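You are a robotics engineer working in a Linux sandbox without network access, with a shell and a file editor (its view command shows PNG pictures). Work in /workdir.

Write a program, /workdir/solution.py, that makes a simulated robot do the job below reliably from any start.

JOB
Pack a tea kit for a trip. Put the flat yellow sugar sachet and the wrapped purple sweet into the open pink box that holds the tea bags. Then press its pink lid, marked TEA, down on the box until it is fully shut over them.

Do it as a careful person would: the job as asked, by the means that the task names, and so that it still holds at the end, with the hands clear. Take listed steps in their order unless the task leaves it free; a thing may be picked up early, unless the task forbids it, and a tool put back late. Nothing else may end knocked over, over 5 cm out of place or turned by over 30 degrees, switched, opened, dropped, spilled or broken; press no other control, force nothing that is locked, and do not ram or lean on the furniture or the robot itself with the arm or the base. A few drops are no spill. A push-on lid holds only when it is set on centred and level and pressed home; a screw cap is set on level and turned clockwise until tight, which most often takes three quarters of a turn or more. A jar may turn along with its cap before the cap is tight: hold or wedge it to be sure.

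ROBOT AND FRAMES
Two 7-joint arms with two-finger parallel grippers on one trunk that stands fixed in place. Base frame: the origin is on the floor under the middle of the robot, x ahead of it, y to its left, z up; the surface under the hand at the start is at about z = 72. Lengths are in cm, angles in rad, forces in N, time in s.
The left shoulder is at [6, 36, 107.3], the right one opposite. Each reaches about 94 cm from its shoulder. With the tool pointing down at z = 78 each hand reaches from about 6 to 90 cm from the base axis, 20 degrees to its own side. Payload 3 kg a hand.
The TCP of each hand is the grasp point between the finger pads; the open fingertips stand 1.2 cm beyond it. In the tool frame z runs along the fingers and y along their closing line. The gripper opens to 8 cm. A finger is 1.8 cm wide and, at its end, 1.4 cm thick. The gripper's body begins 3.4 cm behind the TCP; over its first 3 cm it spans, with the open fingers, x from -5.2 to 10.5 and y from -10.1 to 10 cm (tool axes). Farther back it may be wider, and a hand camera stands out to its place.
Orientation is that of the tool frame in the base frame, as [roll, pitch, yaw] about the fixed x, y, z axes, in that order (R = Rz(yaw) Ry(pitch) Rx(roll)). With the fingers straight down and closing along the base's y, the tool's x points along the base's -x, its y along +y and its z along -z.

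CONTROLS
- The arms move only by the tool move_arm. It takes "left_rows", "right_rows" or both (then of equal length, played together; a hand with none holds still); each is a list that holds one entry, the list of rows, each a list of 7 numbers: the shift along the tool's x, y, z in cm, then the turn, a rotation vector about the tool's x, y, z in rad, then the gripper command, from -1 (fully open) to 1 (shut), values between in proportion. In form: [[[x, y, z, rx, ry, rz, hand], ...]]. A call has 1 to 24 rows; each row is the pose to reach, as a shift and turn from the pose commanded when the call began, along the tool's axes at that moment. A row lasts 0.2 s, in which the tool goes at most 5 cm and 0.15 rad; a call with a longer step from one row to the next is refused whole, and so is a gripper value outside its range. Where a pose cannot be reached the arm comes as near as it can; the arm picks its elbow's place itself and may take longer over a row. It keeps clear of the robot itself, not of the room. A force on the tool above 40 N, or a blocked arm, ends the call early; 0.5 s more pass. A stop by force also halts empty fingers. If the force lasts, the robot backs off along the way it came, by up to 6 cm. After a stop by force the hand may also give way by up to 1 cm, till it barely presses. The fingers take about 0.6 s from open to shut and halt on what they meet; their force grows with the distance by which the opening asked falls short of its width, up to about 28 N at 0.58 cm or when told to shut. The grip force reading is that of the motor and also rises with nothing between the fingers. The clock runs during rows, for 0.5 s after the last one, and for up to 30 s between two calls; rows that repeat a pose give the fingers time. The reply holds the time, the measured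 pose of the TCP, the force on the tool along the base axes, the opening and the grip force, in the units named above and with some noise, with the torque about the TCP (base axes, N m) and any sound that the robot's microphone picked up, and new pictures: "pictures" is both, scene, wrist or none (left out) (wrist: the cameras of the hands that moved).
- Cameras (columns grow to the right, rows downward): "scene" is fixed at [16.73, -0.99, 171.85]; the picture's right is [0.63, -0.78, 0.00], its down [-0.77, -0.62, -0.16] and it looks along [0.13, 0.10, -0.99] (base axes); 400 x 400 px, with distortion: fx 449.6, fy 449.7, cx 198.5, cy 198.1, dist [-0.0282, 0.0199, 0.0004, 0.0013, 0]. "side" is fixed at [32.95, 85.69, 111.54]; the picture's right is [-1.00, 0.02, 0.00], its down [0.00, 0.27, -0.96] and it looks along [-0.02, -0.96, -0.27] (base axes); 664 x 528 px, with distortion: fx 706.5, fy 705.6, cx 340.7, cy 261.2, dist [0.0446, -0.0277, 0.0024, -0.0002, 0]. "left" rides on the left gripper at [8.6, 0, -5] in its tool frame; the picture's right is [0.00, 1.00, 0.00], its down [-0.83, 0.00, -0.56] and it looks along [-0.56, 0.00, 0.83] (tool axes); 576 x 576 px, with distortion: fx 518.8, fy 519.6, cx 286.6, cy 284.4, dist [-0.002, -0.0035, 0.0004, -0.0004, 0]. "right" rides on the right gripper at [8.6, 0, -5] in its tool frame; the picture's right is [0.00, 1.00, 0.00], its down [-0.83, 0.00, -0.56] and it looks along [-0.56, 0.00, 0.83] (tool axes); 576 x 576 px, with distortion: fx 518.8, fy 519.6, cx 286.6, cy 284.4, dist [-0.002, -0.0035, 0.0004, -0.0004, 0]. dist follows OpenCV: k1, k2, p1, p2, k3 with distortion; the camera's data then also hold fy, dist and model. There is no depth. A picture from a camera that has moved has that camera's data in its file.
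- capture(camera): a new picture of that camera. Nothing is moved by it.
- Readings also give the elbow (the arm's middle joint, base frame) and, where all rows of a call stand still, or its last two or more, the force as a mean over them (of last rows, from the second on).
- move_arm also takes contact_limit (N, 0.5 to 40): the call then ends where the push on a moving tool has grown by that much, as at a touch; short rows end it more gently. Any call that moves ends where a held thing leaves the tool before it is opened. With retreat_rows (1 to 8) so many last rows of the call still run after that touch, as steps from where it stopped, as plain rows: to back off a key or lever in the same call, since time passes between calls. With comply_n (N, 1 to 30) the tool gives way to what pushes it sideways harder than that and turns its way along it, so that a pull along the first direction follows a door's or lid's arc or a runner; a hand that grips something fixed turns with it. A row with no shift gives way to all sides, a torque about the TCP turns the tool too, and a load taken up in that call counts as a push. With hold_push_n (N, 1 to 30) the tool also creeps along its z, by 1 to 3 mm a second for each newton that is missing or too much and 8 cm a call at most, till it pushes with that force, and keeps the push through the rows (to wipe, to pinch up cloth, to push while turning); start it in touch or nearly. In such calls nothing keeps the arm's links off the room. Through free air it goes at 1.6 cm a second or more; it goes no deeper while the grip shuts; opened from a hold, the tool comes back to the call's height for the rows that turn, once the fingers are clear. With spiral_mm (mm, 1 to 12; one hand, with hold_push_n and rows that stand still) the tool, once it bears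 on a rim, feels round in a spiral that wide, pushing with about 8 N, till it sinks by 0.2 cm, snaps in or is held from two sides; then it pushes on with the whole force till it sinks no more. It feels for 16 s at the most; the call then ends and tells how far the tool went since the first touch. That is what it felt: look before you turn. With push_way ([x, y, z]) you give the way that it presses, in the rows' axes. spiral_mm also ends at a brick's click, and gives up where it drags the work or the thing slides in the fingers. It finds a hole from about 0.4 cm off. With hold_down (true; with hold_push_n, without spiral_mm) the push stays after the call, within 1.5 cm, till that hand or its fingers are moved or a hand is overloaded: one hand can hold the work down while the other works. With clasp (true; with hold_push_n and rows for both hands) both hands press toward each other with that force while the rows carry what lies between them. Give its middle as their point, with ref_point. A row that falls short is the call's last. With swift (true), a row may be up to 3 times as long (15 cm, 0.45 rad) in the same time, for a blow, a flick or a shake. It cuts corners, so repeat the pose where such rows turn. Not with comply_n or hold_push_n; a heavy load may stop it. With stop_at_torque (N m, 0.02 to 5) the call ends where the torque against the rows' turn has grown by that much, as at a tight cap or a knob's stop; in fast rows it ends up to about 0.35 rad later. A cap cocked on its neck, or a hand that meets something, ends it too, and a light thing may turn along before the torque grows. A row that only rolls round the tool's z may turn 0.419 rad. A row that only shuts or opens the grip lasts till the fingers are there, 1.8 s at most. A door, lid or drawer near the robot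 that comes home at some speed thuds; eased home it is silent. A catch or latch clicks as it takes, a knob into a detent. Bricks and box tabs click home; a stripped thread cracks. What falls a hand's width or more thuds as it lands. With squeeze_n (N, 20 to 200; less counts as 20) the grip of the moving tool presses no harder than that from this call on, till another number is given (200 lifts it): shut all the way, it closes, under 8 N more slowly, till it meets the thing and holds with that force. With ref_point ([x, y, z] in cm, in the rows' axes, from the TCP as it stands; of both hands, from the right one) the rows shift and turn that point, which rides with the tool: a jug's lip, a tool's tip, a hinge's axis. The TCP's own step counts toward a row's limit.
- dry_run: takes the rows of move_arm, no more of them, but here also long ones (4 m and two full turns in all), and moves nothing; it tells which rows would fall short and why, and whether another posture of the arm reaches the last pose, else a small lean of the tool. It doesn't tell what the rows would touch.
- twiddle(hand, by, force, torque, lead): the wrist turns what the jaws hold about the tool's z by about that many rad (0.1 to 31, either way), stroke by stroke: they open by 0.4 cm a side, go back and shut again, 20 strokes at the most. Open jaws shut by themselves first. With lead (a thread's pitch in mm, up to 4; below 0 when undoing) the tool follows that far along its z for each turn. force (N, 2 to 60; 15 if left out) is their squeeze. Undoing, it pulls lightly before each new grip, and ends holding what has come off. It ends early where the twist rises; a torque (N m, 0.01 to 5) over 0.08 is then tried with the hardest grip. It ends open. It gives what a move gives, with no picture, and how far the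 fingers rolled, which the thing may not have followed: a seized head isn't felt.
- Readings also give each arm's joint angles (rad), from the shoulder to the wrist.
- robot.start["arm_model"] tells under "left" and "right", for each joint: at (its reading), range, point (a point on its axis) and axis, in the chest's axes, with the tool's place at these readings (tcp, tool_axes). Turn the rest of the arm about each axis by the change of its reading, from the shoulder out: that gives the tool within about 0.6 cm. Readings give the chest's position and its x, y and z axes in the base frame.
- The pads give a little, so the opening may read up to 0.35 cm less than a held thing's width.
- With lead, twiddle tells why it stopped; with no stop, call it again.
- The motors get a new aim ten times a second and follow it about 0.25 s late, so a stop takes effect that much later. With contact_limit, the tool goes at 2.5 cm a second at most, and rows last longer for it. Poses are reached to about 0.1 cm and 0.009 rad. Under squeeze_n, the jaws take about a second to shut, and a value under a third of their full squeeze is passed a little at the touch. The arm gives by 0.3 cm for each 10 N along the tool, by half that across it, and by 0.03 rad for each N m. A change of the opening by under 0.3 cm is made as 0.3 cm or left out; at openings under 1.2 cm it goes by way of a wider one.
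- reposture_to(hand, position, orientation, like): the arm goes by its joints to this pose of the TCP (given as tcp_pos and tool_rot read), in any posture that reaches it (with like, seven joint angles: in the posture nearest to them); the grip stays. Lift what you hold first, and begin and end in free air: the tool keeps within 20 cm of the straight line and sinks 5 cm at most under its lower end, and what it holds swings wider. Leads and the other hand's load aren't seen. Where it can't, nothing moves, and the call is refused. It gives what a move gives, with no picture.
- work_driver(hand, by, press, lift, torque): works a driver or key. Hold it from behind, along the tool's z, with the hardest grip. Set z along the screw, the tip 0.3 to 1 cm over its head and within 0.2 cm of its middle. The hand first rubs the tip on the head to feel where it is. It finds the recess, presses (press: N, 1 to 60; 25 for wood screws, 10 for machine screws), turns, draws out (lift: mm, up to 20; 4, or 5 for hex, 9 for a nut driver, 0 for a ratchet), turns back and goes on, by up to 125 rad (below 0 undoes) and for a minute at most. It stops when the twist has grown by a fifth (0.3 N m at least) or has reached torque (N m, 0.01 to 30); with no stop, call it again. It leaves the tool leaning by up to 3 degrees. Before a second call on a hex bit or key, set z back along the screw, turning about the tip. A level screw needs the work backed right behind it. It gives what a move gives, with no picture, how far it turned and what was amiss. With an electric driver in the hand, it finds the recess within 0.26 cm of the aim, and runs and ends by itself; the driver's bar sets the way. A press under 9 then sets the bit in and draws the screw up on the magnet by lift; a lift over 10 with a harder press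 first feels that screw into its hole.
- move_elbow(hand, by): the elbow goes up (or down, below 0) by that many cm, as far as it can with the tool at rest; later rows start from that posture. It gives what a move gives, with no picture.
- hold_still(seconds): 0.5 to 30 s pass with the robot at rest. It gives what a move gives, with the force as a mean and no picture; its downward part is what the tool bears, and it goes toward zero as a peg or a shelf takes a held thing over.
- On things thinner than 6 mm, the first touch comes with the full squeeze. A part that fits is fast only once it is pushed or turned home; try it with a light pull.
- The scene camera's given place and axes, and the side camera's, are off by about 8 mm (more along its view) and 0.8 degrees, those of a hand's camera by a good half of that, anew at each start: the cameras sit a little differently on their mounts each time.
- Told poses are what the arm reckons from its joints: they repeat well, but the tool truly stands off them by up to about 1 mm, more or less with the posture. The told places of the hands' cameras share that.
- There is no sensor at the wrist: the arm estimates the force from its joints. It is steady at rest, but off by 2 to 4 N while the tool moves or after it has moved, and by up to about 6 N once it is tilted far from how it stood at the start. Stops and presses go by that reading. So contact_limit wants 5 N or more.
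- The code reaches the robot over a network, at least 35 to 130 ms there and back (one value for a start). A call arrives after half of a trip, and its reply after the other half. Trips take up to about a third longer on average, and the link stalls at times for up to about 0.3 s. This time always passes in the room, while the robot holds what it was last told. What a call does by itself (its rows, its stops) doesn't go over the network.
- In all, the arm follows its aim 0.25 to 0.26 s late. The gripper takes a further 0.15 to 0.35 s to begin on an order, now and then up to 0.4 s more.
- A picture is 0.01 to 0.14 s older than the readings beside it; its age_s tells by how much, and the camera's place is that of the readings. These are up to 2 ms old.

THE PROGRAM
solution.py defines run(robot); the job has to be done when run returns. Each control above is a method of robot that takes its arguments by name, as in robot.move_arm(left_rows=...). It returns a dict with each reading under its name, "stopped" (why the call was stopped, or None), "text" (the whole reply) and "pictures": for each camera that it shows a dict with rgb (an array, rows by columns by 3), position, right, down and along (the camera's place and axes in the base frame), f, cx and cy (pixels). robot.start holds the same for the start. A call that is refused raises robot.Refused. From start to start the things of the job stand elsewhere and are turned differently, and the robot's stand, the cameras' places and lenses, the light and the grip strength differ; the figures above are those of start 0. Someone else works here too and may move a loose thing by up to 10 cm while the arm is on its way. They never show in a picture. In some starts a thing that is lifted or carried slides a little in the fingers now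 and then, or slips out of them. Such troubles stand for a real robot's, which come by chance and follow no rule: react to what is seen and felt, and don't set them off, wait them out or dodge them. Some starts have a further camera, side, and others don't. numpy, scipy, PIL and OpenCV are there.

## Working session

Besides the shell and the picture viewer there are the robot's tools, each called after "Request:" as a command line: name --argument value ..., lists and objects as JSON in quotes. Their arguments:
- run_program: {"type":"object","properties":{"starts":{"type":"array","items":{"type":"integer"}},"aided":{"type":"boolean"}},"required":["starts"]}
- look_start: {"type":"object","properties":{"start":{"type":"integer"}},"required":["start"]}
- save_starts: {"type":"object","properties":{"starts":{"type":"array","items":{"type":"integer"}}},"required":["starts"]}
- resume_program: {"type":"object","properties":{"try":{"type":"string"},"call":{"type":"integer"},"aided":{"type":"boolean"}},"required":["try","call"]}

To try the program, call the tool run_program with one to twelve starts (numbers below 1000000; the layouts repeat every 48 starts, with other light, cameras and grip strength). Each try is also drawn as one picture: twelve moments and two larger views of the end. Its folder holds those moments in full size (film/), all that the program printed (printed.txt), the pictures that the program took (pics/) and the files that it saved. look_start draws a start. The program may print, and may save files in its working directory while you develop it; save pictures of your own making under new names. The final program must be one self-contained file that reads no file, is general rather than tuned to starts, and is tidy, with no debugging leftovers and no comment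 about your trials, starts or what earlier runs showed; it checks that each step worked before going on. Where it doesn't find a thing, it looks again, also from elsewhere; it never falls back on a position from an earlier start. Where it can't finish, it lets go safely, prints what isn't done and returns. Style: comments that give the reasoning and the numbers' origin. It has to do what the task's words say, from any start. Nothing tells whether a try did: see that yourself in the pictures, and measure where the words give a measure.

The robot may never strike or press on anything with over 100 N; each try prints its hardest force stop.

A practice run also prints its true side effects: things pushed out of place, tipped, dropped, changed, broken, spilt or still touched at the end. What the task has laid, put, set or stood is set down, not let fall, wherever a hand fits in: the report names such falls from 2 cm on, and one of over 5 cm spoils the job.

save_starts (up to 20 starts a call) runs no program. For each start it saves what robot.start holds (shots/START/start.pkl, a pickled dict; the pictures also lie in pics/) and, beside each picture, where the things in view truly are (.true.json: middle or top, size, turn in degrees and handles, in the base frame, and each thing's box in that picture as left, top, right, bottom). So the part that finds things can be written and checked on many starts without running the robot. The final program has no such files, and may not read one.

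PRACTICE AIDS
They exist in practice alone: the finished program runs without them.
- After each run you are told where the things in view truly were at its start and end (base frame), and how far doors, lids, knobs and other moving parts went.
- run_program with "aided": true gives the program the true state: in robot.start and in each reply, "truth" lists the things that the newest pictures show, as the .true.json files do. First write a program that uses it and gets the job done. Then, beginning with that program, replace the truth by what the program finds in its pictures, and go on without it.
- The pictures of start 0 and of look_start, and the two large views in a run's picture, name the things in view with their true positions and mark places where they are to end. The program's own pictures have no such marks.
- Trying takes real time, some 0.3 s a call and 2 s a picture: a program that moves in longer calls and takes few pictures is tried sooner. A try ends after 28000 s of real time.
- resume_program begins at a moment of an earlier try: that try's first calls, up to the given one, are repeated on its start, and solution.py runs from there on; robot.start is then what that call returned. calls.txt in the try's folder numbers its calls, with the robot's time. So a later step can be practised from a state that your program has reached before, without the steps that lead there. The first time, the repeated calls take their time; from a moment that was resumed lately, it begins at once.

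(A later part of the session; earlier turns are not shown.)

```bash
cd /workdir; sed -n 1,330p src/d_job.py
```

```text
# ----------------------------------------------------------------------- job

LOOKOUT = TABLE + 23.0          # the hand camera sees 13 cm to each side from here
HOVER = TABLE + 10.0            # fingertips 1.8 over the cups
# The underside of a carried thing passes 1 cm over the cups, or over the box if no cup is near its way.
HIGH_CARRY, LOW_CARRY = TABLE + 8.0, TABLE + RIM + 1.0
NEAR_BOX = 12.0                 # within this of its middle, the lid or the sachet may touch the box
TRIES = 12

# The fingertips' height over the table. Low gives the pads most of a thing's
# side; high lets the hand's body, 4.6 above them, pass over the shut sugar box.
LOW_TIPS, HIGH_TIPS = 0.18, 0.55
# What the pads read with a thing between them. The sweet is 1.1 thick, 1.85 wide and 3.6 long.
GRIP_WIDTHS = {SACHET: (0.5, 2.2), SWEET: (0.7, 4.0), LID: (6.95, 7.75)}

# Grasps as a shift along the thing and a turn against it. Up to 0.9 rad the
# closing fingers turn a small thing into line. The others are a last resort.
GRASPS = {
    SACHET: [(0, turn) for turn in (0, -0.3, 0.3)] + [(shift, 0) for shift in (-2.0, 2.0, -3.5, 3.5)],
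    SWEET: [(0, turn) for turn in (0, -0.25, 0.25, -0.5, 0.5, -0.9, 0.9, -1.25, 1.25, np.pi / 2)],
    LID: [(shift, 0) for shift in (0, -1.5, 1.5, -2.8, 2.8)],
}

# Where things go, in the box's frame. The sachet only fits along a diagonal;
# the sweet goes on the tea bags beside it, with the fingers clear of the walls.
# The tea bags reach up to 2.8 and the sachet on them to 3.5.
IN_BOX = {SACHET: upright(0, 0, 2.9, np.radians(30)), SWEET: upright(-1.45, 0.75, 3.4, np.radians(62))}


class NotFound(Setback):
    """A search of the whole table was in vain."""


def opening_for(name, turn):
    """Wide enough to pass a thing that lies askew, with 0.4 to spare on each side."""
    if name == LID:
        return WIDE_OPEN
    return 2.0 * abs(np.cos(turn)) + 3.6 * abs(np.sin(turn)) + 0.8


class Job:
    def __init__(self, robot):
        self.robot = robot
        self.arms = [Arm(robot, "left"), Arm(robot, "right")]
        self.arm = None             # the one at work; the other is parked
        self.places = {}            # where each thing was last seen
        self.first_seen = {}        # (x, y) at which each thing was first found
        self.holding = None         # the name of the thing in the hand
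        self.held = None            # its pose in the hand's frame
        self.off_slope = False      # whether it was taken off a slope, and so may hang askew
        self.around = None          # the surroundings from which it was taken
        self.failed = []            # hand poses that met something or missed
        self.contents = set()       # what has been seen in the box; None if that may have changed
        self.box_views = []         # the pictures in which it was seen
        self.lid_on = False         # once it is, lifting the lid would take the box along

    def use(self, arm):
        for other in self.arms:
            if other is not arm:
                other.park()
        self.arm = arm

    def arm_for(self, where):
        """The arm that reaches this place and the box with most ease, else the one nearer its own."""
        box = self.places.get(BOX, where)

        def merit(arm):
            there = arm.room(where[:2, 3])
            both = min(there, arm.room(box[:2, 3]))
            staying = (arm is self.arm) * (6.0 if apart(where, box) < NEAR_BOX else 2.0)
            return min(both, 6.0) + staying if both > 0 else there - 100.0
        return max(self.arms, key=merit)

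    def off_table(self, spots):
        """How far spots lie outside the area that is known to be table.

        Its edge does not show against the dark floor, but it must reach round the things that stood on it.
        """
        known = np.array(list(self.first_seen.values()))
        return np.maximum(np.maximum(known.min(0) - spots, spots - known.max(0) - [8.0, 0.0]), 0).max(-1)

    # ------------------------------------------------------------ looking

    def look(self, lifted=True):
        """A hand camera picture. A held thing is checked anew in each, as it may slide or slip out."""
        shot, hand, name = self.arm.look(), self.arm.at, self.holding
        if name is None:
            return shot
        held = self.held
        if name == LID:
            # Over the box only half of its outline shows, so a new fit has to be clearly the better one.
            _, unmoved = fit(LID, shot, hand @ held, [1e-6] * 6, (2,))
            where, support = fit(LID, shot, hand @ held, IN_HAND, (40, 20, 8, 3, 2))
            held = np.linalg.inv(hand) @ where if support > max(unmoved + 0.08, 0.4) else held
            print("   held lid", step_of(np.linalg.inv(hand) @ where).round(3), round(unmoved, 2), round(support, 2), self.arm.width)  #DBG
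        else:
            seen = held_by_mark(name, shot, hand, held, lifted)
            # The sweet shows in the pads' reading, but the soft sachet has to be seen.
            held = seen if seen is not None or name == SACHET else held
        if held is None or not GRIP_WIDTHS[name][0] < self.arm.width < GRIP_WIDTHS[name][1]:
            self.let_go()           # of whatever else the fingers may have caught
            raise Setback(f"the {name} is not in the fingers")
        self.held = held
        shot.hidden = ndimage.binary_dilation(shot.region(apply(hand @ held, SHAPES[name])), iterations=10)
        return shot

    def guesses(self, name):
        """Places worth a close look: the last known, the scene camera's, then a hand camera's sweep."""
        if name in self.places:
            yield self.places[name]
        self.use(None)
        scene = Shot(self.robot.capture(camera="scene")["pictures"]["scene"])
        for other in {SACHET, SWEET, LID} - {name} - set(self.places):
            for where in spot(other, scene)[:1]:
                self.places[other] = where
        yield from spot(name, scene)[:3]
        if name != BOX:             # the scene camera misses what lies on or against the box
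            yield from (self.places[BOX] @ upright(0, y, 0, 0) for y in (5, -5))
        for arm in self.arms:
            for distance, heading in ((36, 0.2), (40, 0.7), (45, 1.1), (62, 0.7), (60, 0.25)):
                self.use(arm)
                arm.fly(arm.from_polar(distance, -heading * arm.sign, TABLE + 32.0, arm.sign * np.pi / 4))
                yield from spot(name, arm.look())[:2]

    def find(self, name, arm=None):
        """Returns a picture from over the thing, in which it has been recognised and measured."""
        for where in self.guesses(name):
            for _ in range(3):
                self.use(arm or self.arm_for(where))
                self.arm.fly(self.arm.above(where, LOOKOUT, 5.0))
                shot = self.look()
                guess, where = where, measure(name, shot, where)
                if where is None and name == LID:       # fallen on or against the box, it is known by its label
                    labels = spot_marks(LID, shot, TABLE + 3.0)
                    where = nearest([label for label in labels if apart(label, self.places[BOX]) < NEAR_BOX], guess)
                print("  look", name, self.arm.side, guess[:2, 3].round(2), None if where is None else (where[:3, 3].round(2), np.degrees(yaw_of(where)).round(1)))  #DBG
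                if where is None:
                    break
                if apart(where, guess) < 3.5:           # else it may be cut off by the picture's border
                    self.places[name] = where
                    self.first_seen.setdefault(name, where[:2, 3])
                    return shot
        raise NotFound(f"the {name} is nowhere to be seen")

    def calibrate(self, arm):
        """Find the hand camera's mounting error from views of the box all round the wrist's range."""
        # An arm that only hands something over may not reach the box; the lid serves as well.
        name = LID if arm.room(self.places[BOX][:2, 3]) < -3.0 else BOX
        self.find(name, arm)
        target, shots = self.places[name], []
        distance, heading = arm.polar(target)[:2]
        for twist, z, shift in ((-1.3, 14, (3, -3)), (-0.4, 10, (0, 0)), (0.5, 20, (5, 1)), (1.4, 11, (1, 2))):
            view = arm.from_polar(distance, heading, TABLE + z, twist) @ upright(*shift, 0, 0)
            arm.travel(arm.within_ring(view), HOVER)
            shots.append(arm.look())

        def placing(numbers, shot):
            shift = shot.camera @ np.linalg.inv(shot.camera @ offset(numbers[3:]))
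            return shift @ target @ upright(numbers[0], numbers[1], 0, numbers[2])

        # The task gives about 0.5 cm and 0.01 rad for the mounting error.
        numbers, support = fit_edges(name, shots, placing, [2, 2, 0.3] + [0.5] * 3 + [0.01] * 3,
                                     (45, 30, 15, 6, 3, 2))
        print("  calib", arm.side, numbers.round(3), np.round(support, 2))  #DBG
        if min(support) < 0.5:
            raise Setback(f"the views of the {name} do not agree")
        arm.mount, arm.calibrated = arm.mount @ offset(numbers[3:]), True
        print('  mount', arm.side, step_of(arm.mount).round(5).tolist())  #DBG
        self.places[name] = target @ upright(numbers[0], numbers[1], 0, numbers[2])

    def views_round(self, name):
        """Pictures of a thing from four sides, by the calibrated camera of the arm that is to handle it."""
        shots = [self.find(name)]
        arm = self.arm_for(self.places[name])
        if arm is not self.arm or not arm.calibrated:
            if not arm.calibrated:
                self.calibrate(arm)
            shots = [self.find(name, arm)]
        first = arm.polar(arm.at)[3]
        for twist in sorted(wrap(first + np.pi / 2 * np.arange(1, 4)), key=lambda twist: -twist * np.sign(first)):
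            view = arm.from_polar(*arm.polar(self.places[name])[:2], LOOKOUT, np.clip(twist, -2.5, 2.5))
            arm.fly(arm.within_ring(view @ upright(3.0, 0, 0, 0)))
            shots.append(arm.look())
        return shots

    def survey(self, name):
        """Find how a thing lies, which after a slip need not be flat on the table, and what is round it."""
        shots = self.views_round(name)
        guess = self.places[name]
        flat = [measure(LID, shot, guess) for shot in shots] if name == LID else []
        where = nearest([where for where in flat if where is not None], guess)
        if where is None:
            where = locate(name, shots, guess)
        print("  survey", name, None if where is None else (where[:3, 3].round(2), np.degrees(yaw_of(where)).round(1)), sum(w is not None for w in flat))  #DBG
        if where is None:
            raise Setback(f"the views of the {name} do not agree")
        if name == LID and where[2, 3] > ON_BOX and apart(where, self.places[BOX]) > 6.0:
            raise NotFound("the lid in view belongs to another box")
        self.places[name] = where if where[2, 3] > TABLE + 0.7 else at_height(where, TABLE)
        if apart(where, self.places[BOX]) < NEAR_BOX:           # a fall or a push may have shifted that
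            box, support = max((fit(BOX, shot, self.places[BOX]) for shot in shots), key=lambda result: result[1])
            print("  box beside", step_of(np.linalg.inv(self.places[BOX]) @ box).round(2), round(support, 2))  #DBG
            if support > 0.5:
                self.places[BOX] = upright(*box[:2, 3], TABLE, yaw_of(box))
        self.around = Surroundings(name, self.places[name], self.places[BOX], shots, self.box_views)

    def look_again(self, name):
        """Measure a thing on the table from where the hand is; someone may have moved it."""
        before = self.places[name]
        where = measure(name, self.look(), before, 0.5)
        print("  again", name, None if where is None else step_of(np.linalg.inv(before) @ where)[[0, 1, 5]].round(3))  #DBG
        if where is not None:
            self.places[name] = where
        if where is None or apart(where, before) > 1.0 or abs(wrap(yaw_of(where) - yaw_of(before))) > 0.3:
            raise Setback(f"the {name} is no longer where it was")
        return where

    def check_box(self):
        """Measure the box in a picture that also shows the held thing, so their errors cancel."""
        shot, before = self.look(), self.places[BOX]
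        where, support = fit(BOX, shot, before)
        print("   box", step_of(np.linalg.inv(before) @ where).round(3), round(support, 2))  #DBG
        if support < 0.5:
            self.contents = None            # so that it is looked for and into again
            raise Setback("the box is no longer where it was")
        self.places[BOX] = upright(*where[:2, 3], TABLE, yaw_of(where))

    def is_packed(self, name):
        if self.contents is None:
            self.box_views = self.views_round(BOX)
            self.contents = {thing for thing in IN_BOX if lies_inside(thing, self.box_views, self.places[BOX])}
        return name in self.contents

    # ------------------------------------------------------------ picking

    def drawbacks(self, hand):
        """What speaks against a hand pose, in cm of clearance: a twisted wrist, or failures there."""
        twist = abs(self.arm.polar(hand)[3])
        failures = sum(abs(step_of(np.linalg.inv(hand) @ old)[[0, 1, 5]] / [1, 1, 0.15]).max() < 1
                       for old in self.failed)
        return 0.02 * twist + 10.0 * (twist > 2.6) + 0.3 * failures

    def choose_grasp(self, name):
        """The plainest grasp with room for the hand: its merit, its pose in the thing's frame, its opening."""
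        where, options = self.places[name], []
        above_all = ON_BOX if name == LID else TABLE + 2.5       # on or in the box, the fingers feel their way
        for (shift, turn), flip in product(GRASPS[name], (0, np.pi)):
            grasp, opening = upright(shift, 0, 0, turn + flip), opening_for(name, turn)
            gap = self.around.clearance(where @ grasp, opening) if where[2, 3] < above_all else np.inf
            merit = min(gap, 0.4) - 0.05 * abs(shift) - 0.25 * abs(turn) - self.drawbacks(where @ grasp)
            options.append((merit, grasp, opening))
        return max(options, key=lambda option: option[0])

    def choose_push(self, name):
        """The push along one of a thing's axes that best frees it: the hand's first and last pose, or None."""
        around, where, options = self.around, self.places[name], []
        half = SHAPES[name][:, :2].max(0)
        for quarter, side, twist, length in product(range(4), (0, -0.7, 0.7), np.pi / 2 * np.arange(4), (3, 5, 7, 9, 11)):
            way, rear = where @ upright(0, 0, 0, quarter * np.pi / 2), half[quarter % 2]
            path = [way @ upright(x - rear, side, 0, twist) for x in np.linspace(-2.3, length - 1.2, 4)]
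            gap = min(*(around.clearance(hand, 0.0) for hand in path),
                      around.gap(around.to_any, way, 0, length + rear, 0, 0))
            end = way @ upright(length, 0, 0, -quarter * np.pi / 2)
            freed = around.room_for(name, end)          # the fingers need 3
            merit = (5 * (min(gap, 0.4) - self.drawbacks(path[0])) + 4 * min(freed, 0.5) + min(freed, 3.2)
                     - 0.15 * length - abs(side) - 3 * self.off_table(end[:2, 3]))
            if gap > -0.1:
                options.append((merit, path[0], path[-1]))
        print("  push", len(options), *[(round(o[0], 2), o[1][:2, 3].round(1), o[2][:2, 3].round(1)) for o in sorted(options, key=lambda o: -o[0])[:1]])  #DBG
        return max(options, key=lambda option: option[0])[1:] if options else None

    def push_free(self, name, first, last):
        arm = self.arm
        # A leaning lid is met just under its middle.
        z = FINGERTIP + max(self.places[name][2, 3] - 0.3, TABLE + (LOW_TIPS if name == SACHET else HIGH_TIPS))
        self.failed.append(first)
        arm.opening = 0.0
        arm.travel(at_height(first, HOVER), HOVER)
        arm.move(at_height(first, z), 0.2, contact_limit=TOUCH)
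        arm.move(at_height(last, z), 0.3, contact_limit=TOUCH)
        arm.move(at_height(last @ offset(step_of(np.linalg.inv(last) @ first) * 0.1), z + 0.3))
        arm.rise_to(HOVER, 1.0)
        self.places[name] = pose(self.places[name][:3, 3] + 0.8 * (last - first)[:3, 3], self.places[name][:3, :3])

    def pick(self, name):
        self.survey(name)
        arm, base = self.arm, self.places[name][2, 3]
        merit, grasp, opening = self.choose_grasp(name)
        print("  grasp", step_of(grasp)[[0, 5]].round(2), round(merit, 2))  #DBG
        leaning = name == LID and TABLE < base < ON_BOX
        push = self.choose_push(name) if merit < (0.15 if leaning else -0.4) else None
        if push:
            self.push_free(name, *push)
            raise Setback(f"the {name} had to be pushed free first")

        arm.opening = opening
        arm.travel(at_height(self.places[name] @ grasp, HOVER), HOVER)
        if base == TABLE:
            arm.move(at_height(self.look_again(name) @ grasp, TABLE + 6.3), 1.0, contact_limit=TOUCH)
            arm.settle(at_height(self.look_again(name) @ grasp, TABLE + 6.3), 0.1)
        hand = self.places[name] @ grasp
        self.failed.append(hand)            # until it has proved good
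        arm.move(at_height(hand, base + 3.0 + 1.5 * leaning), 0.4, contact_limit=TOUCH)
        arm.settle(at_height(hand, base + 3.0 + 1.5 * leaning), 0.06 if name == LID else 0.1)
        if base == TABLE:
            low_things = [self.places[thing] for thing in (BOX, LID) if thing in self.places]
            tips = HIGH_TIPS if name == SWEET and self.around.overhangs(hand, low_things) else LOW_TIPS
            if arm.feel(TABLE + FINGERTIP + tips, 0.2) and arm.at[2, 3] > TABLE + FINGERTIP + HIGH_TIPS + 0.1:
                raise Setback(f"something is in the way beside the {name}")
        elif arm.feel(base + FINGERTIP - (1.0 if leaning else 0.3), 0.05):      # what it lies on may stop the fingers
            arm.rise_to(arm.at[2, 3] + 0.1)
        if name == SACHET:
            arm.pinch()
        else:
            arm.grip(0.0, squeeze_n=20)
        print("  grip", arm.width, arm.reading("gripper_force"), arm.at[:3, 3].round(2))  #DBG
        self.holding, self.held = name, upright(-grasp[0, 3] * grasp[0, 0], 0, base - arm.at[2, 3], 0)
        self.off_slope = leaning or (name == SACHET and base > TABLE)
        self.look(lifted=False)
        arm.rise_to(arm.at[2, 3] + 2.0, 0.5)
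        self.look()
        self.failed.pop()

    def hand_for(self, place):
        """The level hand pose that has the held thing over a place, with its lowest point at that height."""
        lowest = apply(self.held, SHAPES[self.holding] * [1, 1, 0])[:, 2].min()
        return at_height(place @ np.linalg.inv(levelled(self.held)), place[2, 3] - lowest)

    def carry_to(self, place):
        """Carry the held thing to over a place; returns that place, turned the way the wrist prefers."""
```

```bash
cd /workdir; sed -n 331,700p src/d_job.py
```

```text
        arm, around = self.arm, self.around
        if abs(arm.polar(self.hand_for(place))[3]) > np.pi / 2:
            place = place @ upright(0, 0, 0, np.pi)
        goal = self.hand_for(at_height(place, LOW_CARRY))
        # The lid and the fingers on it reach 5.7 from its middle.
        gap = min(around.gap(around.to_tall, hand @ self.held, 0, 0, 0, 0) for hand in arm.swing(goal, 0))
        print("  carry", round(gap, 1))  #DBG
        # Hanging askew by 0.5 rad, an end of the lid or the sachet is 2.5 lower than its middle.
        height = (HIGH_CARRY if gap < 6.7 else LOW_CARRY) + 2.5 * self.off_slope
        goal = self.hand_for(at_height(place, height))
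        arm.travel(goal, goal[2, 3])
        return place

    def let_go(self):
        arm, name = self.arm, self.holding
        self.places[name] = upright(*(arm.at @ self.held)[:2, 3], TABLE, yaw_of(arm.at))
        self.holding = None
        if name in IN_BOX and apart(self.places[name], self.places[BOX]) < NEAR_BOX:
            self.contents = None
        arm.grip(min(arm.width + 0.7, WIDE_OPEN))
        arm.rise_to(max(arm.at[2, 3] + 2.0, TABLE + 7.0), 1.0)

    def free_place(self):
        """A place near the held thing's last, where any grasp has room and one arm reaches it and the box."""
        arm, around, origin = self.arm, self.around, self.places[self.holding]
        spots, box = around.spots, self.places[BOX][:2, 3]
        onward = np.max([np.minimum(other.room(spots), other.room(box) + 3.0) for other in self.arms], 0)
        # The hand's body reaches 10.5 from its middle, the lid with the fingers 7.
        margin = np.min([around.to_tall - 10.5, around.to_any - 7.0, arm.room(spots), onward], 0)
        merit = (np.minimum(margin, 2.5) - 0.02 * np.linalg.norm(spots - origin[:2, 3], axis=-1)
                 - 10 * self.off_table(spots))
        for spot in spots[::4, ::4].reshape(-1, 2)[np.argsort(-merit[::4, ::4], None)[:1000]]:
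            place = upright(*spot, TABLE, yaw_of(origin))
            if min(around.room_for(self.holding, place), around.clearance(self.hand_for(place), arm.width + 0.7)) > 0.3:
                print("  aside", spot.round(1), merit.max().round(2))  #DBG
                return place
        return at_height(origin, TABLE)

    def lay_aside(self, at_once=False):
        """Set the held thing down at a free place or, if the way there is barred, right where it is."""
        arm = self.arm
        place = at_height(levelled(arm.at @ self.held), TABLE) if at_once else self.carry_to(self.free_place())
        self.look()
        if not arm.feel(self.hand_for(place)[2, 3] + 1.0, 0.3):
            arm.feel(self.hand_for(place)[2, 3] + 0.05, 0.05)
        self.let_go()

    def fetch(self, name):
        """End up holding a thing squarely, in a hand that reaches the box."""
        self.pick(name)
        by_its_ends = name == SWEET and self.arm.width > 2.2
        askew = self.off_slope or by_its_ends or tilt_of(self.held) > 0.1
        # Beside the sweet, the fingers have only 0.4 to spare at the box's wall.
        off_middle = abs(self.held[0, 3]) > (0.4 if name == SWEET else 1.2)
        if askew or off_middle or self.arm.room(self.places[BOX][:2, 3]) < 0:
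            raise Setback(f"the {name} has to be laid down and taken anew")

    # ------------------------------------------------------------ packing

    def line_up(self, place, heights, within):
        """Bring the held thing over a place in the box's frame, measuring again at each height."""
        arm = self.arm
        place = np.linalg.inv(self.places[BOX]) @ self.carry_to(self.places[BOX] @ place)
        for height in heights:
            self.check_box()
            goal = at_height(self.places[BOX] @ place, TABLE + height) @ np.linalg.inv(self.held)
            arm.move(goal, 1.0, contact_limit=TOUCH)
        arm.settle(goal, within)
        return place

    def pack(self, name):
        if self.is_packed(name):
            return
        self.fetch(name)
        arm = self.arm
        self.line_up(IN_BOX[name], (RIM + 1.0, RIM + 1.0), 0.06)
        z = TABLE + IN_BOX[name][2, 3] - self.held[2, 3]
        if arm.feel(z, 0.25) and arm.at[2, 3] > z + 0.45:       # on the rim, the sweet stops 0.7 short
            raise Setback(f"the {name} caught on the box")
        print("  down", arm.at[:3, 3].round(2), arm.reading("ft_force"))  #DBG
        self.check_box()
        self.let_go()
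        if not self.is_packed(name):
            raise Setback(f"the {name} does not lie inside the box")

    def set_lid_on(self):
        """Set the lid on, centred and level, and push it home while it is still in the fingers."""
        for name in IN_BOX:         # does nothing unless one of them has come out again
            self.pack(name)
        self.fetch(LID)
        arm = self.arm
        place = self.line_up(np.eye(4), (RIM + 0.5, RIM + 0.3), 0.04)
        for _ in range(3):
            self.check_box()
            # Seen from this side, a lid that sits true seems 0.045 short of the box's middle.
            aim = at_height(self.places[BOX] @ place, TABLE + RIM + 0.3) @ upright(-0.045, 0, 0, 0)
            error = step_of(np.linalg.inv(arm.at @ self.held) @ aim)
            print("  aim", error.round(3))  #DBG
            arm.settle(aim @ np.linalg.inv(self.held))
            if abs(error * [1, 1, 0, 3, 3, 4]).max() < 0.07:
                break
        home = TABLE + SHUT_HEIGHT - LID_HEIGHT
        arm.snapped = False
        touched = arm.feel(home - self.held[2, 3] - 0.3, 0.05)
        if not arm.snapped:
            self.check_box()
            lid = arm.at @ self.held
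            print("  seat", touched, lid[:3, 3].round(2), tilt_of(lid).round(3), step_of(np.linalg.inv(lid) @ self.places[BOX] @ place)[[0, 1, 5]].round(3))  #DBG
            # The skirt slides on freely to 0.2 above home; riding on the rim it stays 0.45 higher.
            if not touched or lid[2, 3] > home + 0.4 or tilt_of(lid) > 0.025:
                arm.rise_to(arm.at[2, 3] + 1.0, 0.2)
                raise Setback("the lid did not slide over the rim")
        arm.feel(arm.at[2, 3] - 1.0, 0.05, 18.0)
        print("  press", (arm.at @ self.held)[:3, 3].round(2), arm.snapped)  #DBG
        self.lid_on = True
        self.let_go()

    def press_lid(self):
        """Press on the lid's middle with the shut fingers, and feel how high it then stands."""
        arm, top = self.arm, TABLE + SHUT_HEIGHT + FINGERTIP
        arm.grip(0.0)
        arm.travel(at_height(nearest([self.places[BOX]], arm.at), HOVER), HOVER)
        arm.feel(top + 0.3, 0.2)
        arm.feel(arm.at[2, 3] - 1.6, 0.07, 25.0)        # the arm gives by 1.2 under that force
        proud = arm.at[2, 3] - top
        print("  fingertips", round(proud, 3), arm.snapped, arm.reading("ft_force"))  #DBG
        arm.rise_to(HOVER, 1.0)
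        if not arm.snapped and abs(proud) > 0.18:       # before it snaps, the lid stands 0.2 proud
            self.lid_on = False
            raise Setback("the lid is not fully shut")

    def shut(self):
        """The lid counts as shut if it was heard to snap and is seen on the box; else it is pressed once more."""
        if not self.lid_on:
            self.set_lid_on()
        arm = self.arm
        arm.travel(arm.above(self.places[BOX], TABLE + 15.0))
        where, support = fit(SHUT_BOX, arm.look(), self.places[BOX])
        print("  shut", round(support, 2), step_of(np.linalg.inv(self.places[BOX]) @ where).round(2))  #DBG
        if support > 0.6:
            self.places[BOX] = upright(*where[:2, 3], TABLE, yaw_of(where))
        if not arm.snapped or support <= 0.6:
            self.press_lid()

    # ------------------------------------------------------------ the whole

    def insist(self, step, *arguments):
        """Repeat a step after each setback; tells whether it worked in the end."""
        searches = 0
        for _ in range(TRIES):
            try:
                step(*arguments)
                return True
            except (Setback, self.robot.Refused) as why:
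                print(f"Setback: {why}.")
                searches += isinstance(why, NotFound)
            self.recover()
            if searches == 2:
                break
        return False

    def recover(self):
        """End up over everything with an empty hand: a held thing would block the camera's view."""
        for attempt in range(TRIES):
            with suppress(Setback, self.robot.Refused):
                if self.holding:
                    self.look()             # if it has slipped out, this notes where
                    self.lay_aside(at_once=attempt >= 2)
                if self.arm and self.arm.at[2, 3] < HOVER:
                    self.arm.rise_to(HOVER, 1.0)
                return


def run(robot):
    job = Job(robot)
    shut = (job.insist(job.find, BOX) and job.insist(job.pack, SACHET) and job.insist(job.pack, SWEET)
            and job.insist(job.shut))
    job.insist(job.use, None)
    if shut:
        print("Done: the sachet and the sweet are in the tea box and its lid is shut.")
    else:
        missing = [f"the {name} is not known to be packed; " for name in IN_BOX if name not in (job.contents or ())]
        print(f"Not done: {''.join(missing)}the tea box is not shut.")
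```

```bash
cd /workdir; cat src/b_vision.py; cat tools/build.sh
```

```text
# -------------------------------------------------------------------- vision

def sample(image, pixels, outside=0.0):
    return ndimage.map_coordinates(np.asarray(image, np.float32), [pixels[..., 1], pixels[..., 0]],
                                   order=1, cval=outside)


class Shot:
    """One picture, its camera, and the colour masks drawn from it."""

    def __init__(self, picture, camera=None, casts=None):
        self.rgb = np.asarray(picture["rgb"], np.float32)
        axes = np.column_stack([picture["right"], picture["down"], picture["along"]])
        told = pose(picture["position"], Rotation.from_matrix(axes).as_matrix())
        self.camera = told if camera is None else camera
        self.focal = np.array([picture["f"], picture.get("fy", picture["f"])], float)
        self.centre = np.array([picture["cx"], picture["cy"]], float)
        self.dist = np.array(picture.get("dist", np.zeros(5)), float)
        self.casts = [] if casts is None else casts             # what this camera's pictures said of its cast
        self.fingers = np.zeros(self.rgb.shape[:2], bool)       # covered by the fingers
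        self.hidden = np.zeros(self.rgb.shape[:2], bool)        # covered by something in the hand

    def project(self, points):
        local = (points - self.camera[:3, 3]) @ self.camera[:3, :3]
        depth = np.maximum(local[..., 2], 0.1)
        x, y = (np.clip(local[..., i] / depth, -1.5, 1.5) for i in (0, 1))
        k1, k2, p1, p2, k3 = self.dist
        r2 = x * x + y * y
        scale = 1 + r2 * (k1 + r2 * (k2 + r2 * k3))
        return np.stack([x * scale + 2 * p1 * x * y + p2 * (r2 + 2 * x * x),
                         y * scale + 2 * p2 * x * y + p1 * (r2 + 2 * y * y)], -1) * self.focal + self.centre

    def on_level(self, pixels, z):
        """Where the rays through these pixels meet the level plane at height z."""
        plain = (np.asarray(pixels, float).reshape(-1, 1, 2) - self.centre) / self.focal
        plain = cv2.undistortPoints(plain, np.eye(3), self.dist)[:, 0]
        rays = np.c_[plain, np.ones(len(plain))] @ self.camera[:3, :3].T
        return self.camera[:3, 3] + rays * ((z - self.camera[2, 3]) / np.minimum(rays[:, 2:], -0.05))

    def pixels_per_cm(self, point):
        return self.focal[0] / np.linalg.norm(point - self.camera[:3, 3])

    def holds(self, pixels, border=0):
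        size = np.array(self.rgb.shape[1::-1])
        return ((pixels >= border) & (pixels <= size - 1 - border)).all(-1)

    def region(self, points):
        """The part of the picture that the convex hull of these points covers."""
        mask = np.zeros(self.rgb.shape[:2], np.uint8)
        cv2.fillConvexPoly(mask, cv2.convexHull(self.project(points).round().astype(np.int32)), 1)
        return mask > 0

    @cached_property
    def tones(self):
        """ln(red/green), ln(blue/green), and brightness as a multiple of the table's.

        Ratios do not depend on exposure or shade. The table is the darker part
        of what is not pink, so that part gives its brightness and the camera's
        colour cast. Sheen tints it too, so the cast is the median over all of the
        camera's pictures, and only 70 % of it is taken out.
        """
        smooth = cv2.GaussianBlur(self.rgb, (0, 0), 0.8) + 4
        value = smooth.max(2)
        red, blue = np.log(smooth[..., 0] / smooth[..., 1]), np.log(smooth[..., 2] / smooth[..., 1])
        dark = np.percentile(value, 20)
        table = value < 1.25 * dark
        self.casts.append([np.median(red[table]) - 0.03, np.median(blue[table]) + 0.06])
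        cast = np.clip(0.7 * np.median(self.casts, 0), -0.06, 0.06)
        red, blue = red - cast[0], blue - cast[1]
        return red, blue, value / np.percentile(value[table | (red + blue < 0.11)], 25)

    @cached_property
    def rosy(self):
        """Pink in hue, however dark: shaded walls, but also their mirror image in the table."""
        red, blue, _ = self.tones
        return (red > 0.06) & (red + blue > 0.11) & (blue > -0.05) & (blue < red + 0.04)

    @cached_property
    def masks(self):
        """Typical (red, blue) tones: pink (0.17, 0.06), purple (0.11, 0.31), yellow
        (0, -1.3); the table (0.04, -0.06), cups (-0.07, 0), the sponge's foam (0.1, -0.6).
        """
        red, blue, light = self.tones
        pink = self.rosy & (light > 1.6)
        purple = (red > 0.0) & (blue > 0.17) & (blue > red + 0.07) & (light > 1.4)
        yellow = (abs(red) < 0.16) & (blue < -0.8) & (light > 1.1)
        return {BOX: pink, LID: pink, SHUT_BOX: pink, SWEET: purple, SACHET: yellow}

    @cached_property
    def labels(self):
        """Bright patches that are bluer than what lies all round them: paper and print on a pink lid."""
        red, blue, light = self.tones
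        bluish = cv2.GaussianBlur((blue - red).astype(np.float32), (0, 0), 1.2)
        patches = (cv2.morphologyEx(bluish, cv2.MORPH_TOPHAT, np.ones((45, 45))) > 0.07) & (light > 1.6)
        return ndimage.binary_closing(patches, np.ones((7, 7)))       # in bright light only the print shows

    @cached_property
    def pink_solids(self):
        """Pink things as filled areas: labels and the box's inside count too."""
        closed = cv2.morphologyEx((self.masks[BOX] & ~self.hidden).astype(np.uint8), cv2.MORPH_CLOSE, np.ones((5, 5)))
        return ndimage.binary_fill_holes(closed)

    @cached_property
    def bare(self):
        """Bare table: dark, not pink, and part of a wide area without a sharp edge.

        A cup's shaded wall can be nearly as dark, but its outline fences it off.
        """
        light = self.tones[2]
        level = cv2.GaussianBlur(np.log(light).astype(np.float32), (0, 0), 1.2)
        sharp = cv2.morphologyEx(level, cv2.MORPH_GRADIENT, np.ones((3, 3))) > 0.12      # twice the grain
        parts, _ = ndimage.label(~(sharp | self.fingers | (light > 2.0) | (self.rosy & (light > 1.2))))
        wide = np.bincount(parts.ravel()) > 0.06 * parts.size                     # more than a cup's inside
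        return ndimage.binary_dilation(wide[parts] & (parts > 0), iterations=2)

    def silhouette(self, name, where, spacing):
        """Points of a shape (its own frame) on its outline in the picture, and outward normals."""
        shape = SHAPES[name]
        pixels = self.project(apply(where, shape))
        first = cv2.convexHull(pixels.astype(np.float32), returnPoints=False)[:, 0]
        second = np.roll(first, -1)
        sides = pixels[second] - pixels[first]
        lengths = np.linalg.norm(sides, axis=1) + 1e-9
        ends = np.cumsum(lengths)
        along = np.arange(spacing / 2, ends[-1], spacing)
        side = np.searchsorted(ends, along)
        left = ((ends[side] - along) / lengths[side])[:, None]
        normals = np.c_[sides[side, 1], -sides[side, 0]] / lengths[side, None]
        return shape[first[side]] * left + shape[second[side]] * (1 - left), normals

    def edges(self, name, where, reach):
        """Look up to reach pixels across a pink shape's outline for its true edge.

        That is the steepest drop in brightness from something rosy to something
        not pink. Drops are compared as ratios, so the shaded foot of a wall wins
        over a crease higher up. Returns outline points, their normals, the edge
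        pixels, and how many points were in view.
        """
        points, normals = self.silhouette(name, where, 5.0)
        pixels = self.project(apply(where, points))
        seen = self.holds(pixels, 8) & (sample(self.hidden, pixels) == 0)
        points, normals, pixels = points[seen], normals[seen], pixels[seen]
        across = np.arange(-reach - 1.5, reach + 1.6, 0.5)

        def profile(image, shift):
            return sample(image, pixels[:, None] + normals[:, None] * (across + shift)[:, None], np.nan)

        bright = cv2.GaussianBlur(self.rgb[..., 0], (0, 0), 0.7) + 4
        before, after = profile(bright, -1), profile(bright, 1)
        drop = np.nan_to_num(before - after)
        valid = ((np.fmax(profile(self.rosy, -2), profile(self.rosy, -6)) > 0.5) & (drop > 6)
                 & (profile(self.tones[2], -3) > 1.0) & (profile(self.masks[name], 5) < 0.5))
        merit = np.where(valid, drop / np.nan_to_num(before + after, nan=1.0), 0)[:, 3:-3]
        window = merit.argmax(1)[:, None] + np.arange(7)
        weight = np.take_along_axis(drop, window, 1)
        weight = np.maximum(weight - weight.max(1, keepdims=True) / 2, 1e-9)
        found = pixels + normals * ((weight * across[window]).sum(1) / weight.sum(1))[:, None]
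        good = merit.any(1)
        return points[good], normals[good], found[good], len(points)


def fit_edges(name, shots, placing, spread, reaches):
    """Adjust some numbers until a shape's outline lies on the edges in the shots.

    placing(numbers, shot) gives the shape's pose; the numbers start at zero and
    are expected within spread of it. Returns them and, for each shot, the share
    of the outline in view that has an edge within 1.5 pixels.
    """
    spread = np.asarray(spread, float)
    numbers = np.zeros(len(spread))

    def gaps(trial):
        return [((shot.project(apply(placing(trial, shot), points)) - found) * normals).sum(1)
                for shot, (points, normals, found, _) in zip(shots, edges)]

    for reach in reaches:
        edges = [shot.edges(name, placing(numbers, shot), reach) for shot in shots]
        for _ in range(4):
            gap = np.concatenate(gaps(numbers))
            slope = np.column_stack([(np.concatenate(gaps(numbers + nudge)) - gap) / 1e-4
                                     for nudge in 1e-4 * np.eye(len(numbers))])
            # Cauchy weights: edges of other things nearby must not pull.
            weight = 1 / (1 + (gap / max(0.7, reach / 4)) ** 2)
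            numbers = numbers - np.linalg.solve(slope.T @ (slope * weight[:, None]) + np.diag(spread ** -2),
                                                slope.T @ (gap * weight) + numbers / spread ** 2)
    return numbers, [(abs(gap) < 1.5).sum() / max(edge[3], 30) for gap, edge in zip(gaps(numbers), edges)]


# How far a pose may give in a fit: x, y, z, then turns about them. A thing on
# the table is level, but the arm's told pose is off by up to 1 mm.
STANDING = (2, 2, 0.02, 0.001, 0.001, 0.5)
ROUGHLY_STANDING = (2, 2, 0.15, 0.002, 0.002, 0.5)
IN_HAND = (1, 0.1, 0.2, 0.01, 0.1, 0.02)


def fit(name, shot, guess, spread=STANDING, reaches=(24, 12, 6, 3, 2)):
    numbers, (support,) = fit_edges(name, [shot], lambda step, _: guess @ offset(step), spread, reaches)
    return guess @ offset(numbers), support


def best_match(name, shot, seed):
    """The place and turn near seed at which a pink shape best bounds a pink area."""
    solid = shot.pink_solids.astype(np.float32)
    scale = shot.pixels_per_cm(seed)
    grid = np.arange(-3, 3.1, 0.3)
    shifts = np.array([[x, y, 0] for x in grid for y in grid])
    best = (-np.inf, None)
    for yaw in np.radians(np.arange(0, 180, 7.5)):
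        where = upright(seed[0], seed[1], TABLE, yaw)
        points, normals = shot.silhouette(name, where, 0.8 * scale)
        pixels = shot.project(apply(where, points) + shifts[:, None])
        across = normals * max(0.3 * scale, 1.5)
        score = (sample(solid, pixels - across, 0.5) - sample(solid, pixels + across, 0.5)).mean(1)
        if score.max() > best[0]:
            best = (score.max(), upright(*(where[:3, 3] + shifts[score.argmax()]), yaw))
    return best


def spot_pink(name, shot):
    """Poses that the open box or the loose lid may have, the likeliest first."""
    depth = cv2.distanceTransform(np.pad(shot.pink_solids, 1).astype(np.uint8), cv2.DIST_L2, 5)[1:-1, 1:-1]
    found = []
    for _ in range(6):
        row, column = np.unravel_index(depth.argmax(), depth.shape)
        seed = shot.on_level([column, row], TABLE + (0.5 if name == LID else RIM / 2))[0]
        scale = shot.pixels_per_cm(seed)
        if depth[row, column] < 1.2 * scale:
            break
        score, where = best_match(name, shot, seed)
        cv2.circle(depth, (int(column), int(row)), int(4 * scale), 0, -1)
        depth[shot.region(apply(where, SHAPES[name]))] = 0
        # A lid is pink but for its label (7 % of it); the box shows its tea bags.
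        top = shot.region(apply(where, LID_TOP if name == LID else BOX_RIM))
        hollow = (top & ~shot.masks[name]).sum() / max(top.sum(), 1)
        if score > 0.3 and (hollow > 0.22) == (name == BOX):
            rival = best_match(SHUT_BOX, shot, seed)[0] if name == LID else 0.0
            found.append((score - max(rival - score, 0.0) * 3, where))
    return [where for _, where in sorted(found, key=lambda entry: -entry[0])]


# Length, width, area and height of the patch that marks a thing: all of the
# sachet and the sweet, and the label in the lid's middle.
MARKS = {SACHET: (10.0, 1.8, 17.0, 0.35), SWEET: (3.6, 2.0, 6.0, 0.6), LID: (3.6, 1.6, 5.5, LID_HEIGHT)}


def spot_marks(name, shot, base=TABLE):
    """Poses at height base that a thing may have by its mark, the best match in size first."""
    length, width, area, height = MARKS[name]
    mask = shot.labels if name == LID else shot.masks[name]
    mask = cv2.morphologyEx(mask.astype(np.uint8), cv2.MORPH_CLOSE, np.ones((3, 3)))
    found = []
    for contour in cv2.findContours(mask, cv2.RETR_LIST, cv2.CHAIN_APPROX_NONE)[0]:
        if len(contour) < 12:
            continue
        outline = shot.on_level(contour[:, 0], base + height)[:, :2].astype(np.float32)
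        moments = cv2.moments(outline)
        if not 0.2 * area < moments["m00"] < 2.0 * area or not fits_in(name, shot, contour[:, 0].astype(float)):
            continue
        yaw = 0.5 * np.arctan2(2 * moments["mu11"], moments["mu20"] - moments["mu02"])
        axes = np.array([[np.cos(yaw), np.sin(yaw)], [-np.sin(yaw), np.cos(yaw)]])
        low, high = (outline @ axes.T).min(0), (outline @ axes.T).max(0)
        misfit = abs(np.log((high - low) / [length, width])).sum()
        if misfit < 1.2:
            found.append((misfit, upright(*((low + high) / 2 @ axes), base, yaw)))
    return [where for _, where in sorted(found, key=lambda entry: entry[0])]


def fits_in(name, shot, contour):
    """A label has bright pink all round it. Its print is purple, but unlike the sweet it lies on white."""
    middle, light = contour.mean(0), shot.tones[2]
    if name == LID:
        return (sample(shot.masks[LID] & ~shot.labels, middle + (contour - middle) * 2.0) > 0.5).mean() > 0.85
    return np.median(sample(light, middle + (contour - middle) * 1.3)) < 1.2 * np.median(sample(light, contour)) + 0.8


def spot(name, shot):
    return spot_pink(name, shot) if name in (BOX, LID) else spot_marks(name, shot)


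def nearest(found, guess):
    """The pose nearest to guess, turned end for end if that suits it better; None if there is none."""
    if not found:
        return None
    best = min(found, key=lambda where: apart(where, guess))
    return upright(*best[:3, 3], yaw_of(guess) + wrap(yaw_of(best) - yaw_of(guess), np.pi))


def measure(name, shot, guess, least=0.7):
    """The pose of the thing on the table that a hand camera shows nearest to guess, or None."""
    found = spot(name, shot)
    if name in (BOX, LID):
        # The shut sugar box has the same lid, but 4 cm higher up it looks too big to fit.
        fits = [fit(name, shot, where, ROUGHLY_STANDING) for where in found + [at_height(guess, TABLE)]]
        found = [at_height(where, TABLE) for where, support in fits if support > least and abs(where[2, 3] - TABLE) < 1.5]
    return nearest(found, guess)


def locate(name, shots, guess):
    """The pose near guess, at whatever height, on which views from several sides agree best; or None."""
    best = (1.5, None)          # two views must agree to within 0.4
    for z in TABLE + np.arange(0.0, 7.0, 0.2):
        found = [nearest(spot_marks(name, shot, z), guess) for shot in shots]
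        found = [where for where in found if where is not None and apart(where, guess) < 7.0]
        for where in found:
            votes = np.array([max(1 - apart(where, other) / 0.8, 0) for other in found])
            if votes.sum() > best[0]:
                steps = [step_of(np.linalg.inv(where) @ nearest([other], where)) for other in found]
                best = (votes.sum(), where @ offset(np.average(steps, 0, votes)))
    where = best[1]
    if name == LID and where is not None and where[2, 3] > ON_BOX:        # there its outline stands clear
        step, _ = fit_edges(LID, shots, lambda step, _: where @ offset(step), [0.3] * 3 + [0.1] * 3, (14, 8, 4, 2))
        print("   on box", where[:3, 3].round(2), step.round(3), np.round(_, 2))  #DBG
        return where @ upright(*step[:3], step[5])
    return where


def held_by_mark(name, shot, hand, before, lifted):
    """The pose of the sachet or the sweet in the frame of the hand that holds it; None if it is gone.

    Only the end toward the camera is in clear view. It is 1.9 to 2.0 wide, and
    seems 1.45 wide if the hand has risen by 2 without it.
    """
    length, _, _, height = MARKS[name]
    depth = -before[2, 3]
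    parts, _ = ndimage.label(ndimage.binary_closing(shot.masks[name], iterations=2))
    gap = shot.region(apply(hand, ring(2.0, 1.0, 0.0, height - depth, 0) + [0.5, 0, 0]))
    counts = np.bincount(parts[gap], minlength=2)[1:]
    if counts.max() < 0.25 * gap.sum():
        return None
    rows, columns = np.nonzero(parts == counts.argmax() + 1)
    points = apply(np.linalg.inv(hand), shot.on_level(np.c_[columns, rows], hand[2, 3] - depth + height))
    end = np.percentile(points[:, 0], 99.9)
    across = np.percentile(points[points[:, 0] > end - 0.8, 1], [0.1, 99.9])
    print("   held", name, round(end, 2), across.round(2), round(1.9 / max(across[1] - across[0], 0.1), 3), round(counts.max() / gap.sum(), 2))  #DBG
    if not 1.6 < across[1] - across[0] < 2.6:
        return None
    tip = np.array([end, across.mean(), height - depth])
    if name == SWEET and lifted:
        # Sliding down looks just like sliding toward the camera, but only the former has weight behind it.
        camera = apply(np.linalg.inv(hand), shot.camera[:3, 3])
        tip = camera + (tip - camera) * (before[0, 3] + length / 2 - camera[0]) / (end - camera[0])
        print("   tip", tip.round(2))  #DBG
    return upright(0, 0, tip[2] - height, np.arctan2(tip[1], tip[0])) @ upright(tip[0] - length / 2, 0, 0, 0)


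def lies_inside(name, shots, box):
    """Whether a thing shows within the box's opening and lies nowhere on its rim.

    A wall may hide it from all sides but one, and from one side it may seem to cover the rim.
    """
    within, over = [], []
    for shot in shots:
        where = fit(BOX, shot, box)[0]
        opening = shot.region(apply(where, ring(8.6, 6.0, 0.9, RIM)))
        rim = shot.region(apply(where, BOX_RIM)) & ~shot.region(apply(where, ring(8.8, 6.2, 1.0, RIM)))
        mask = shot.masks[name]
        if name == SWEET and rim.any():         # the box's light tints it pink, so it is judged against the rim
            red, blue, _ = shot.tones
            mask = ndimage.binary_opening((blue - red > np.median((blue - red)[rim]) + 0.12)
                                          & (blue > np.median(blue[rim]) + 0.08))
        pixel_area = shot.pixels_per_cm(where[:3, 3] + [0, 0, RIM]) ** -2
        within.append((mask & opening).sum() * pixel_area)
        over.append((mask & rim).sum() * pixel_area)
    print("   inside", name, np.round(within, 2), np.round(over, 3))  #DBG
    return max(within) > (4.0 if name == SACHET else 0.7) and sum(area > 0.05 for area in over) < 2


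class Surroundings:
    """How far each spot round a thing lies from whatever could be in the hand's way.

    A point in space is free if some view shows bare table through it. Views
    from four sides thus carve out the neighbours' true outlines, and get rid of
    the glare on the table, which moves with the camera.
    """

    CELL, REACH = 0.2, 40.0

    def __init__(self, name, where, box, shots, older_shots):
        """Older shots only serve for tall things, which the job does not move."""
        ticks = np.arange(-self.REACH, self.REACH, self.CELL)
        self.spots = np.dstack(np.meshgrid(ticks, ticks)) + where[:2, 3]
        bare, low = [], []
        for shot in shots + older_shots:
            itself = ndimage.binary_dilation(shot.region(apply(where, SHAPES[name])), iterations=8)
            small = shot.pink_solids | shot.masks[SACHET] | shot.masks[SWEET]
            bare.append(itself | (shot.bare & ~small))
            low.append(bare[-1] | ndimage.binary_dilation(small | shot.rosy, iterations=3) & ~shot.fingers)
        # The thing itself may hide part of the box, so that is added from its known place.
        beside_box = (abs((self.spots - box[:2, 3]) @ box[:2, :2]) > [4.4, 3.1]).any(-1)
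        # Everything bars the fingers, but the hand's body passes over the boxes.
        self.to_any = self.distances(self.free(shots, bare, 0.6) & self.free(shots, bare, RIM - 0.2) & beside_box)
        self.to_tall = self.distances(self.free(shots + older_shots, low, SHUT_HEIGHT + 0.3))

    def free(self, shots, masks, height):
        points = np.dstack([self.spots, np.full(self.spots.shape[:2], TABLE + height)])
        return np.any([sample(mask, shot.project(points)) > 0.5 for shot, mask in zip(shots, masks)], 0)

    def distances(self, free):
        """Negative inside things. Specks thinner than a cup's handle are noise."""
        taken = ndimage.binary_opening(~free, np.ones((3, 3)))
        cells = ndimage.distance_transform_edt(~taken) - ndimage.distance_transform_edt(taken)
        return cells.astype(np.float32) * self.CELL

    def gap(self, distances, where, x_from, x_to, y_from, y_to):
        """The least distance within a rectangle in the frame of a pose."""
        part = np.mgrid[x_from:x_to:30j, y_from:y_to:30j, 0:0:1j].reshape(3, -1).T
        return sample(distances, (apply(where, part)[:, :2] - self.spots[0, 0]) / self.CELL).min()

    def room_for(self, name, where):
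        length, width = SHAPES[name][:, :2].max(0)
        return self.gap(self.to_any, where, -length, length, -width, width)

    def body_gap(self, distances, hand):
        return min(self.gap(distances, hand, -2.6, 2.6, -10.1, 10.1),
                   self.gap(distances, hand, -5.2, 10.5, -1.7, 1.7))        # the camera on its stalk

    def overhangs(self, hand, harmless):
        """Whether the hand's body would be over anything but the things at these poses."""
        others = np.all([np.linalg.norm(self.spots - where[:2, 3], axis=-1) > 8.0 for where in harmless], 0)
        return self.body_gap(np.where(others, self.to_any, 1.0), hand) < 0.4

    def clearance(self, hand, opening):
        """The least gap to a neighbour, for a hand lowered to the table at this pose."""
        inner, outer = opening / 2, opening / 2 + 2.6       # a finger thickens to 2.6 at its root
        return min(self.gap(self.to_any, hand, -1.0, 1.0, inner, outer),
                   self.gap(self.to_any, hand, -1.0, 1.0, -outer, -inner), self.body_gap(self.to_tall, hand))


#!/bin/bash
# usage: build.sh [final | extra.py ...]
cd /workdir
if [ "$1" = final ]; then cat src/[a-z]_*.py | grep -v '#DBG$' | python3 -c "import sys;print(sys.stdin.read().rstrip())" > solution.py
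else cat src/[a-z]_*.py "$@" tools/devtail.py > solution.py; fi
python3 -m py_compile solution.py && wc -l solution.py
```

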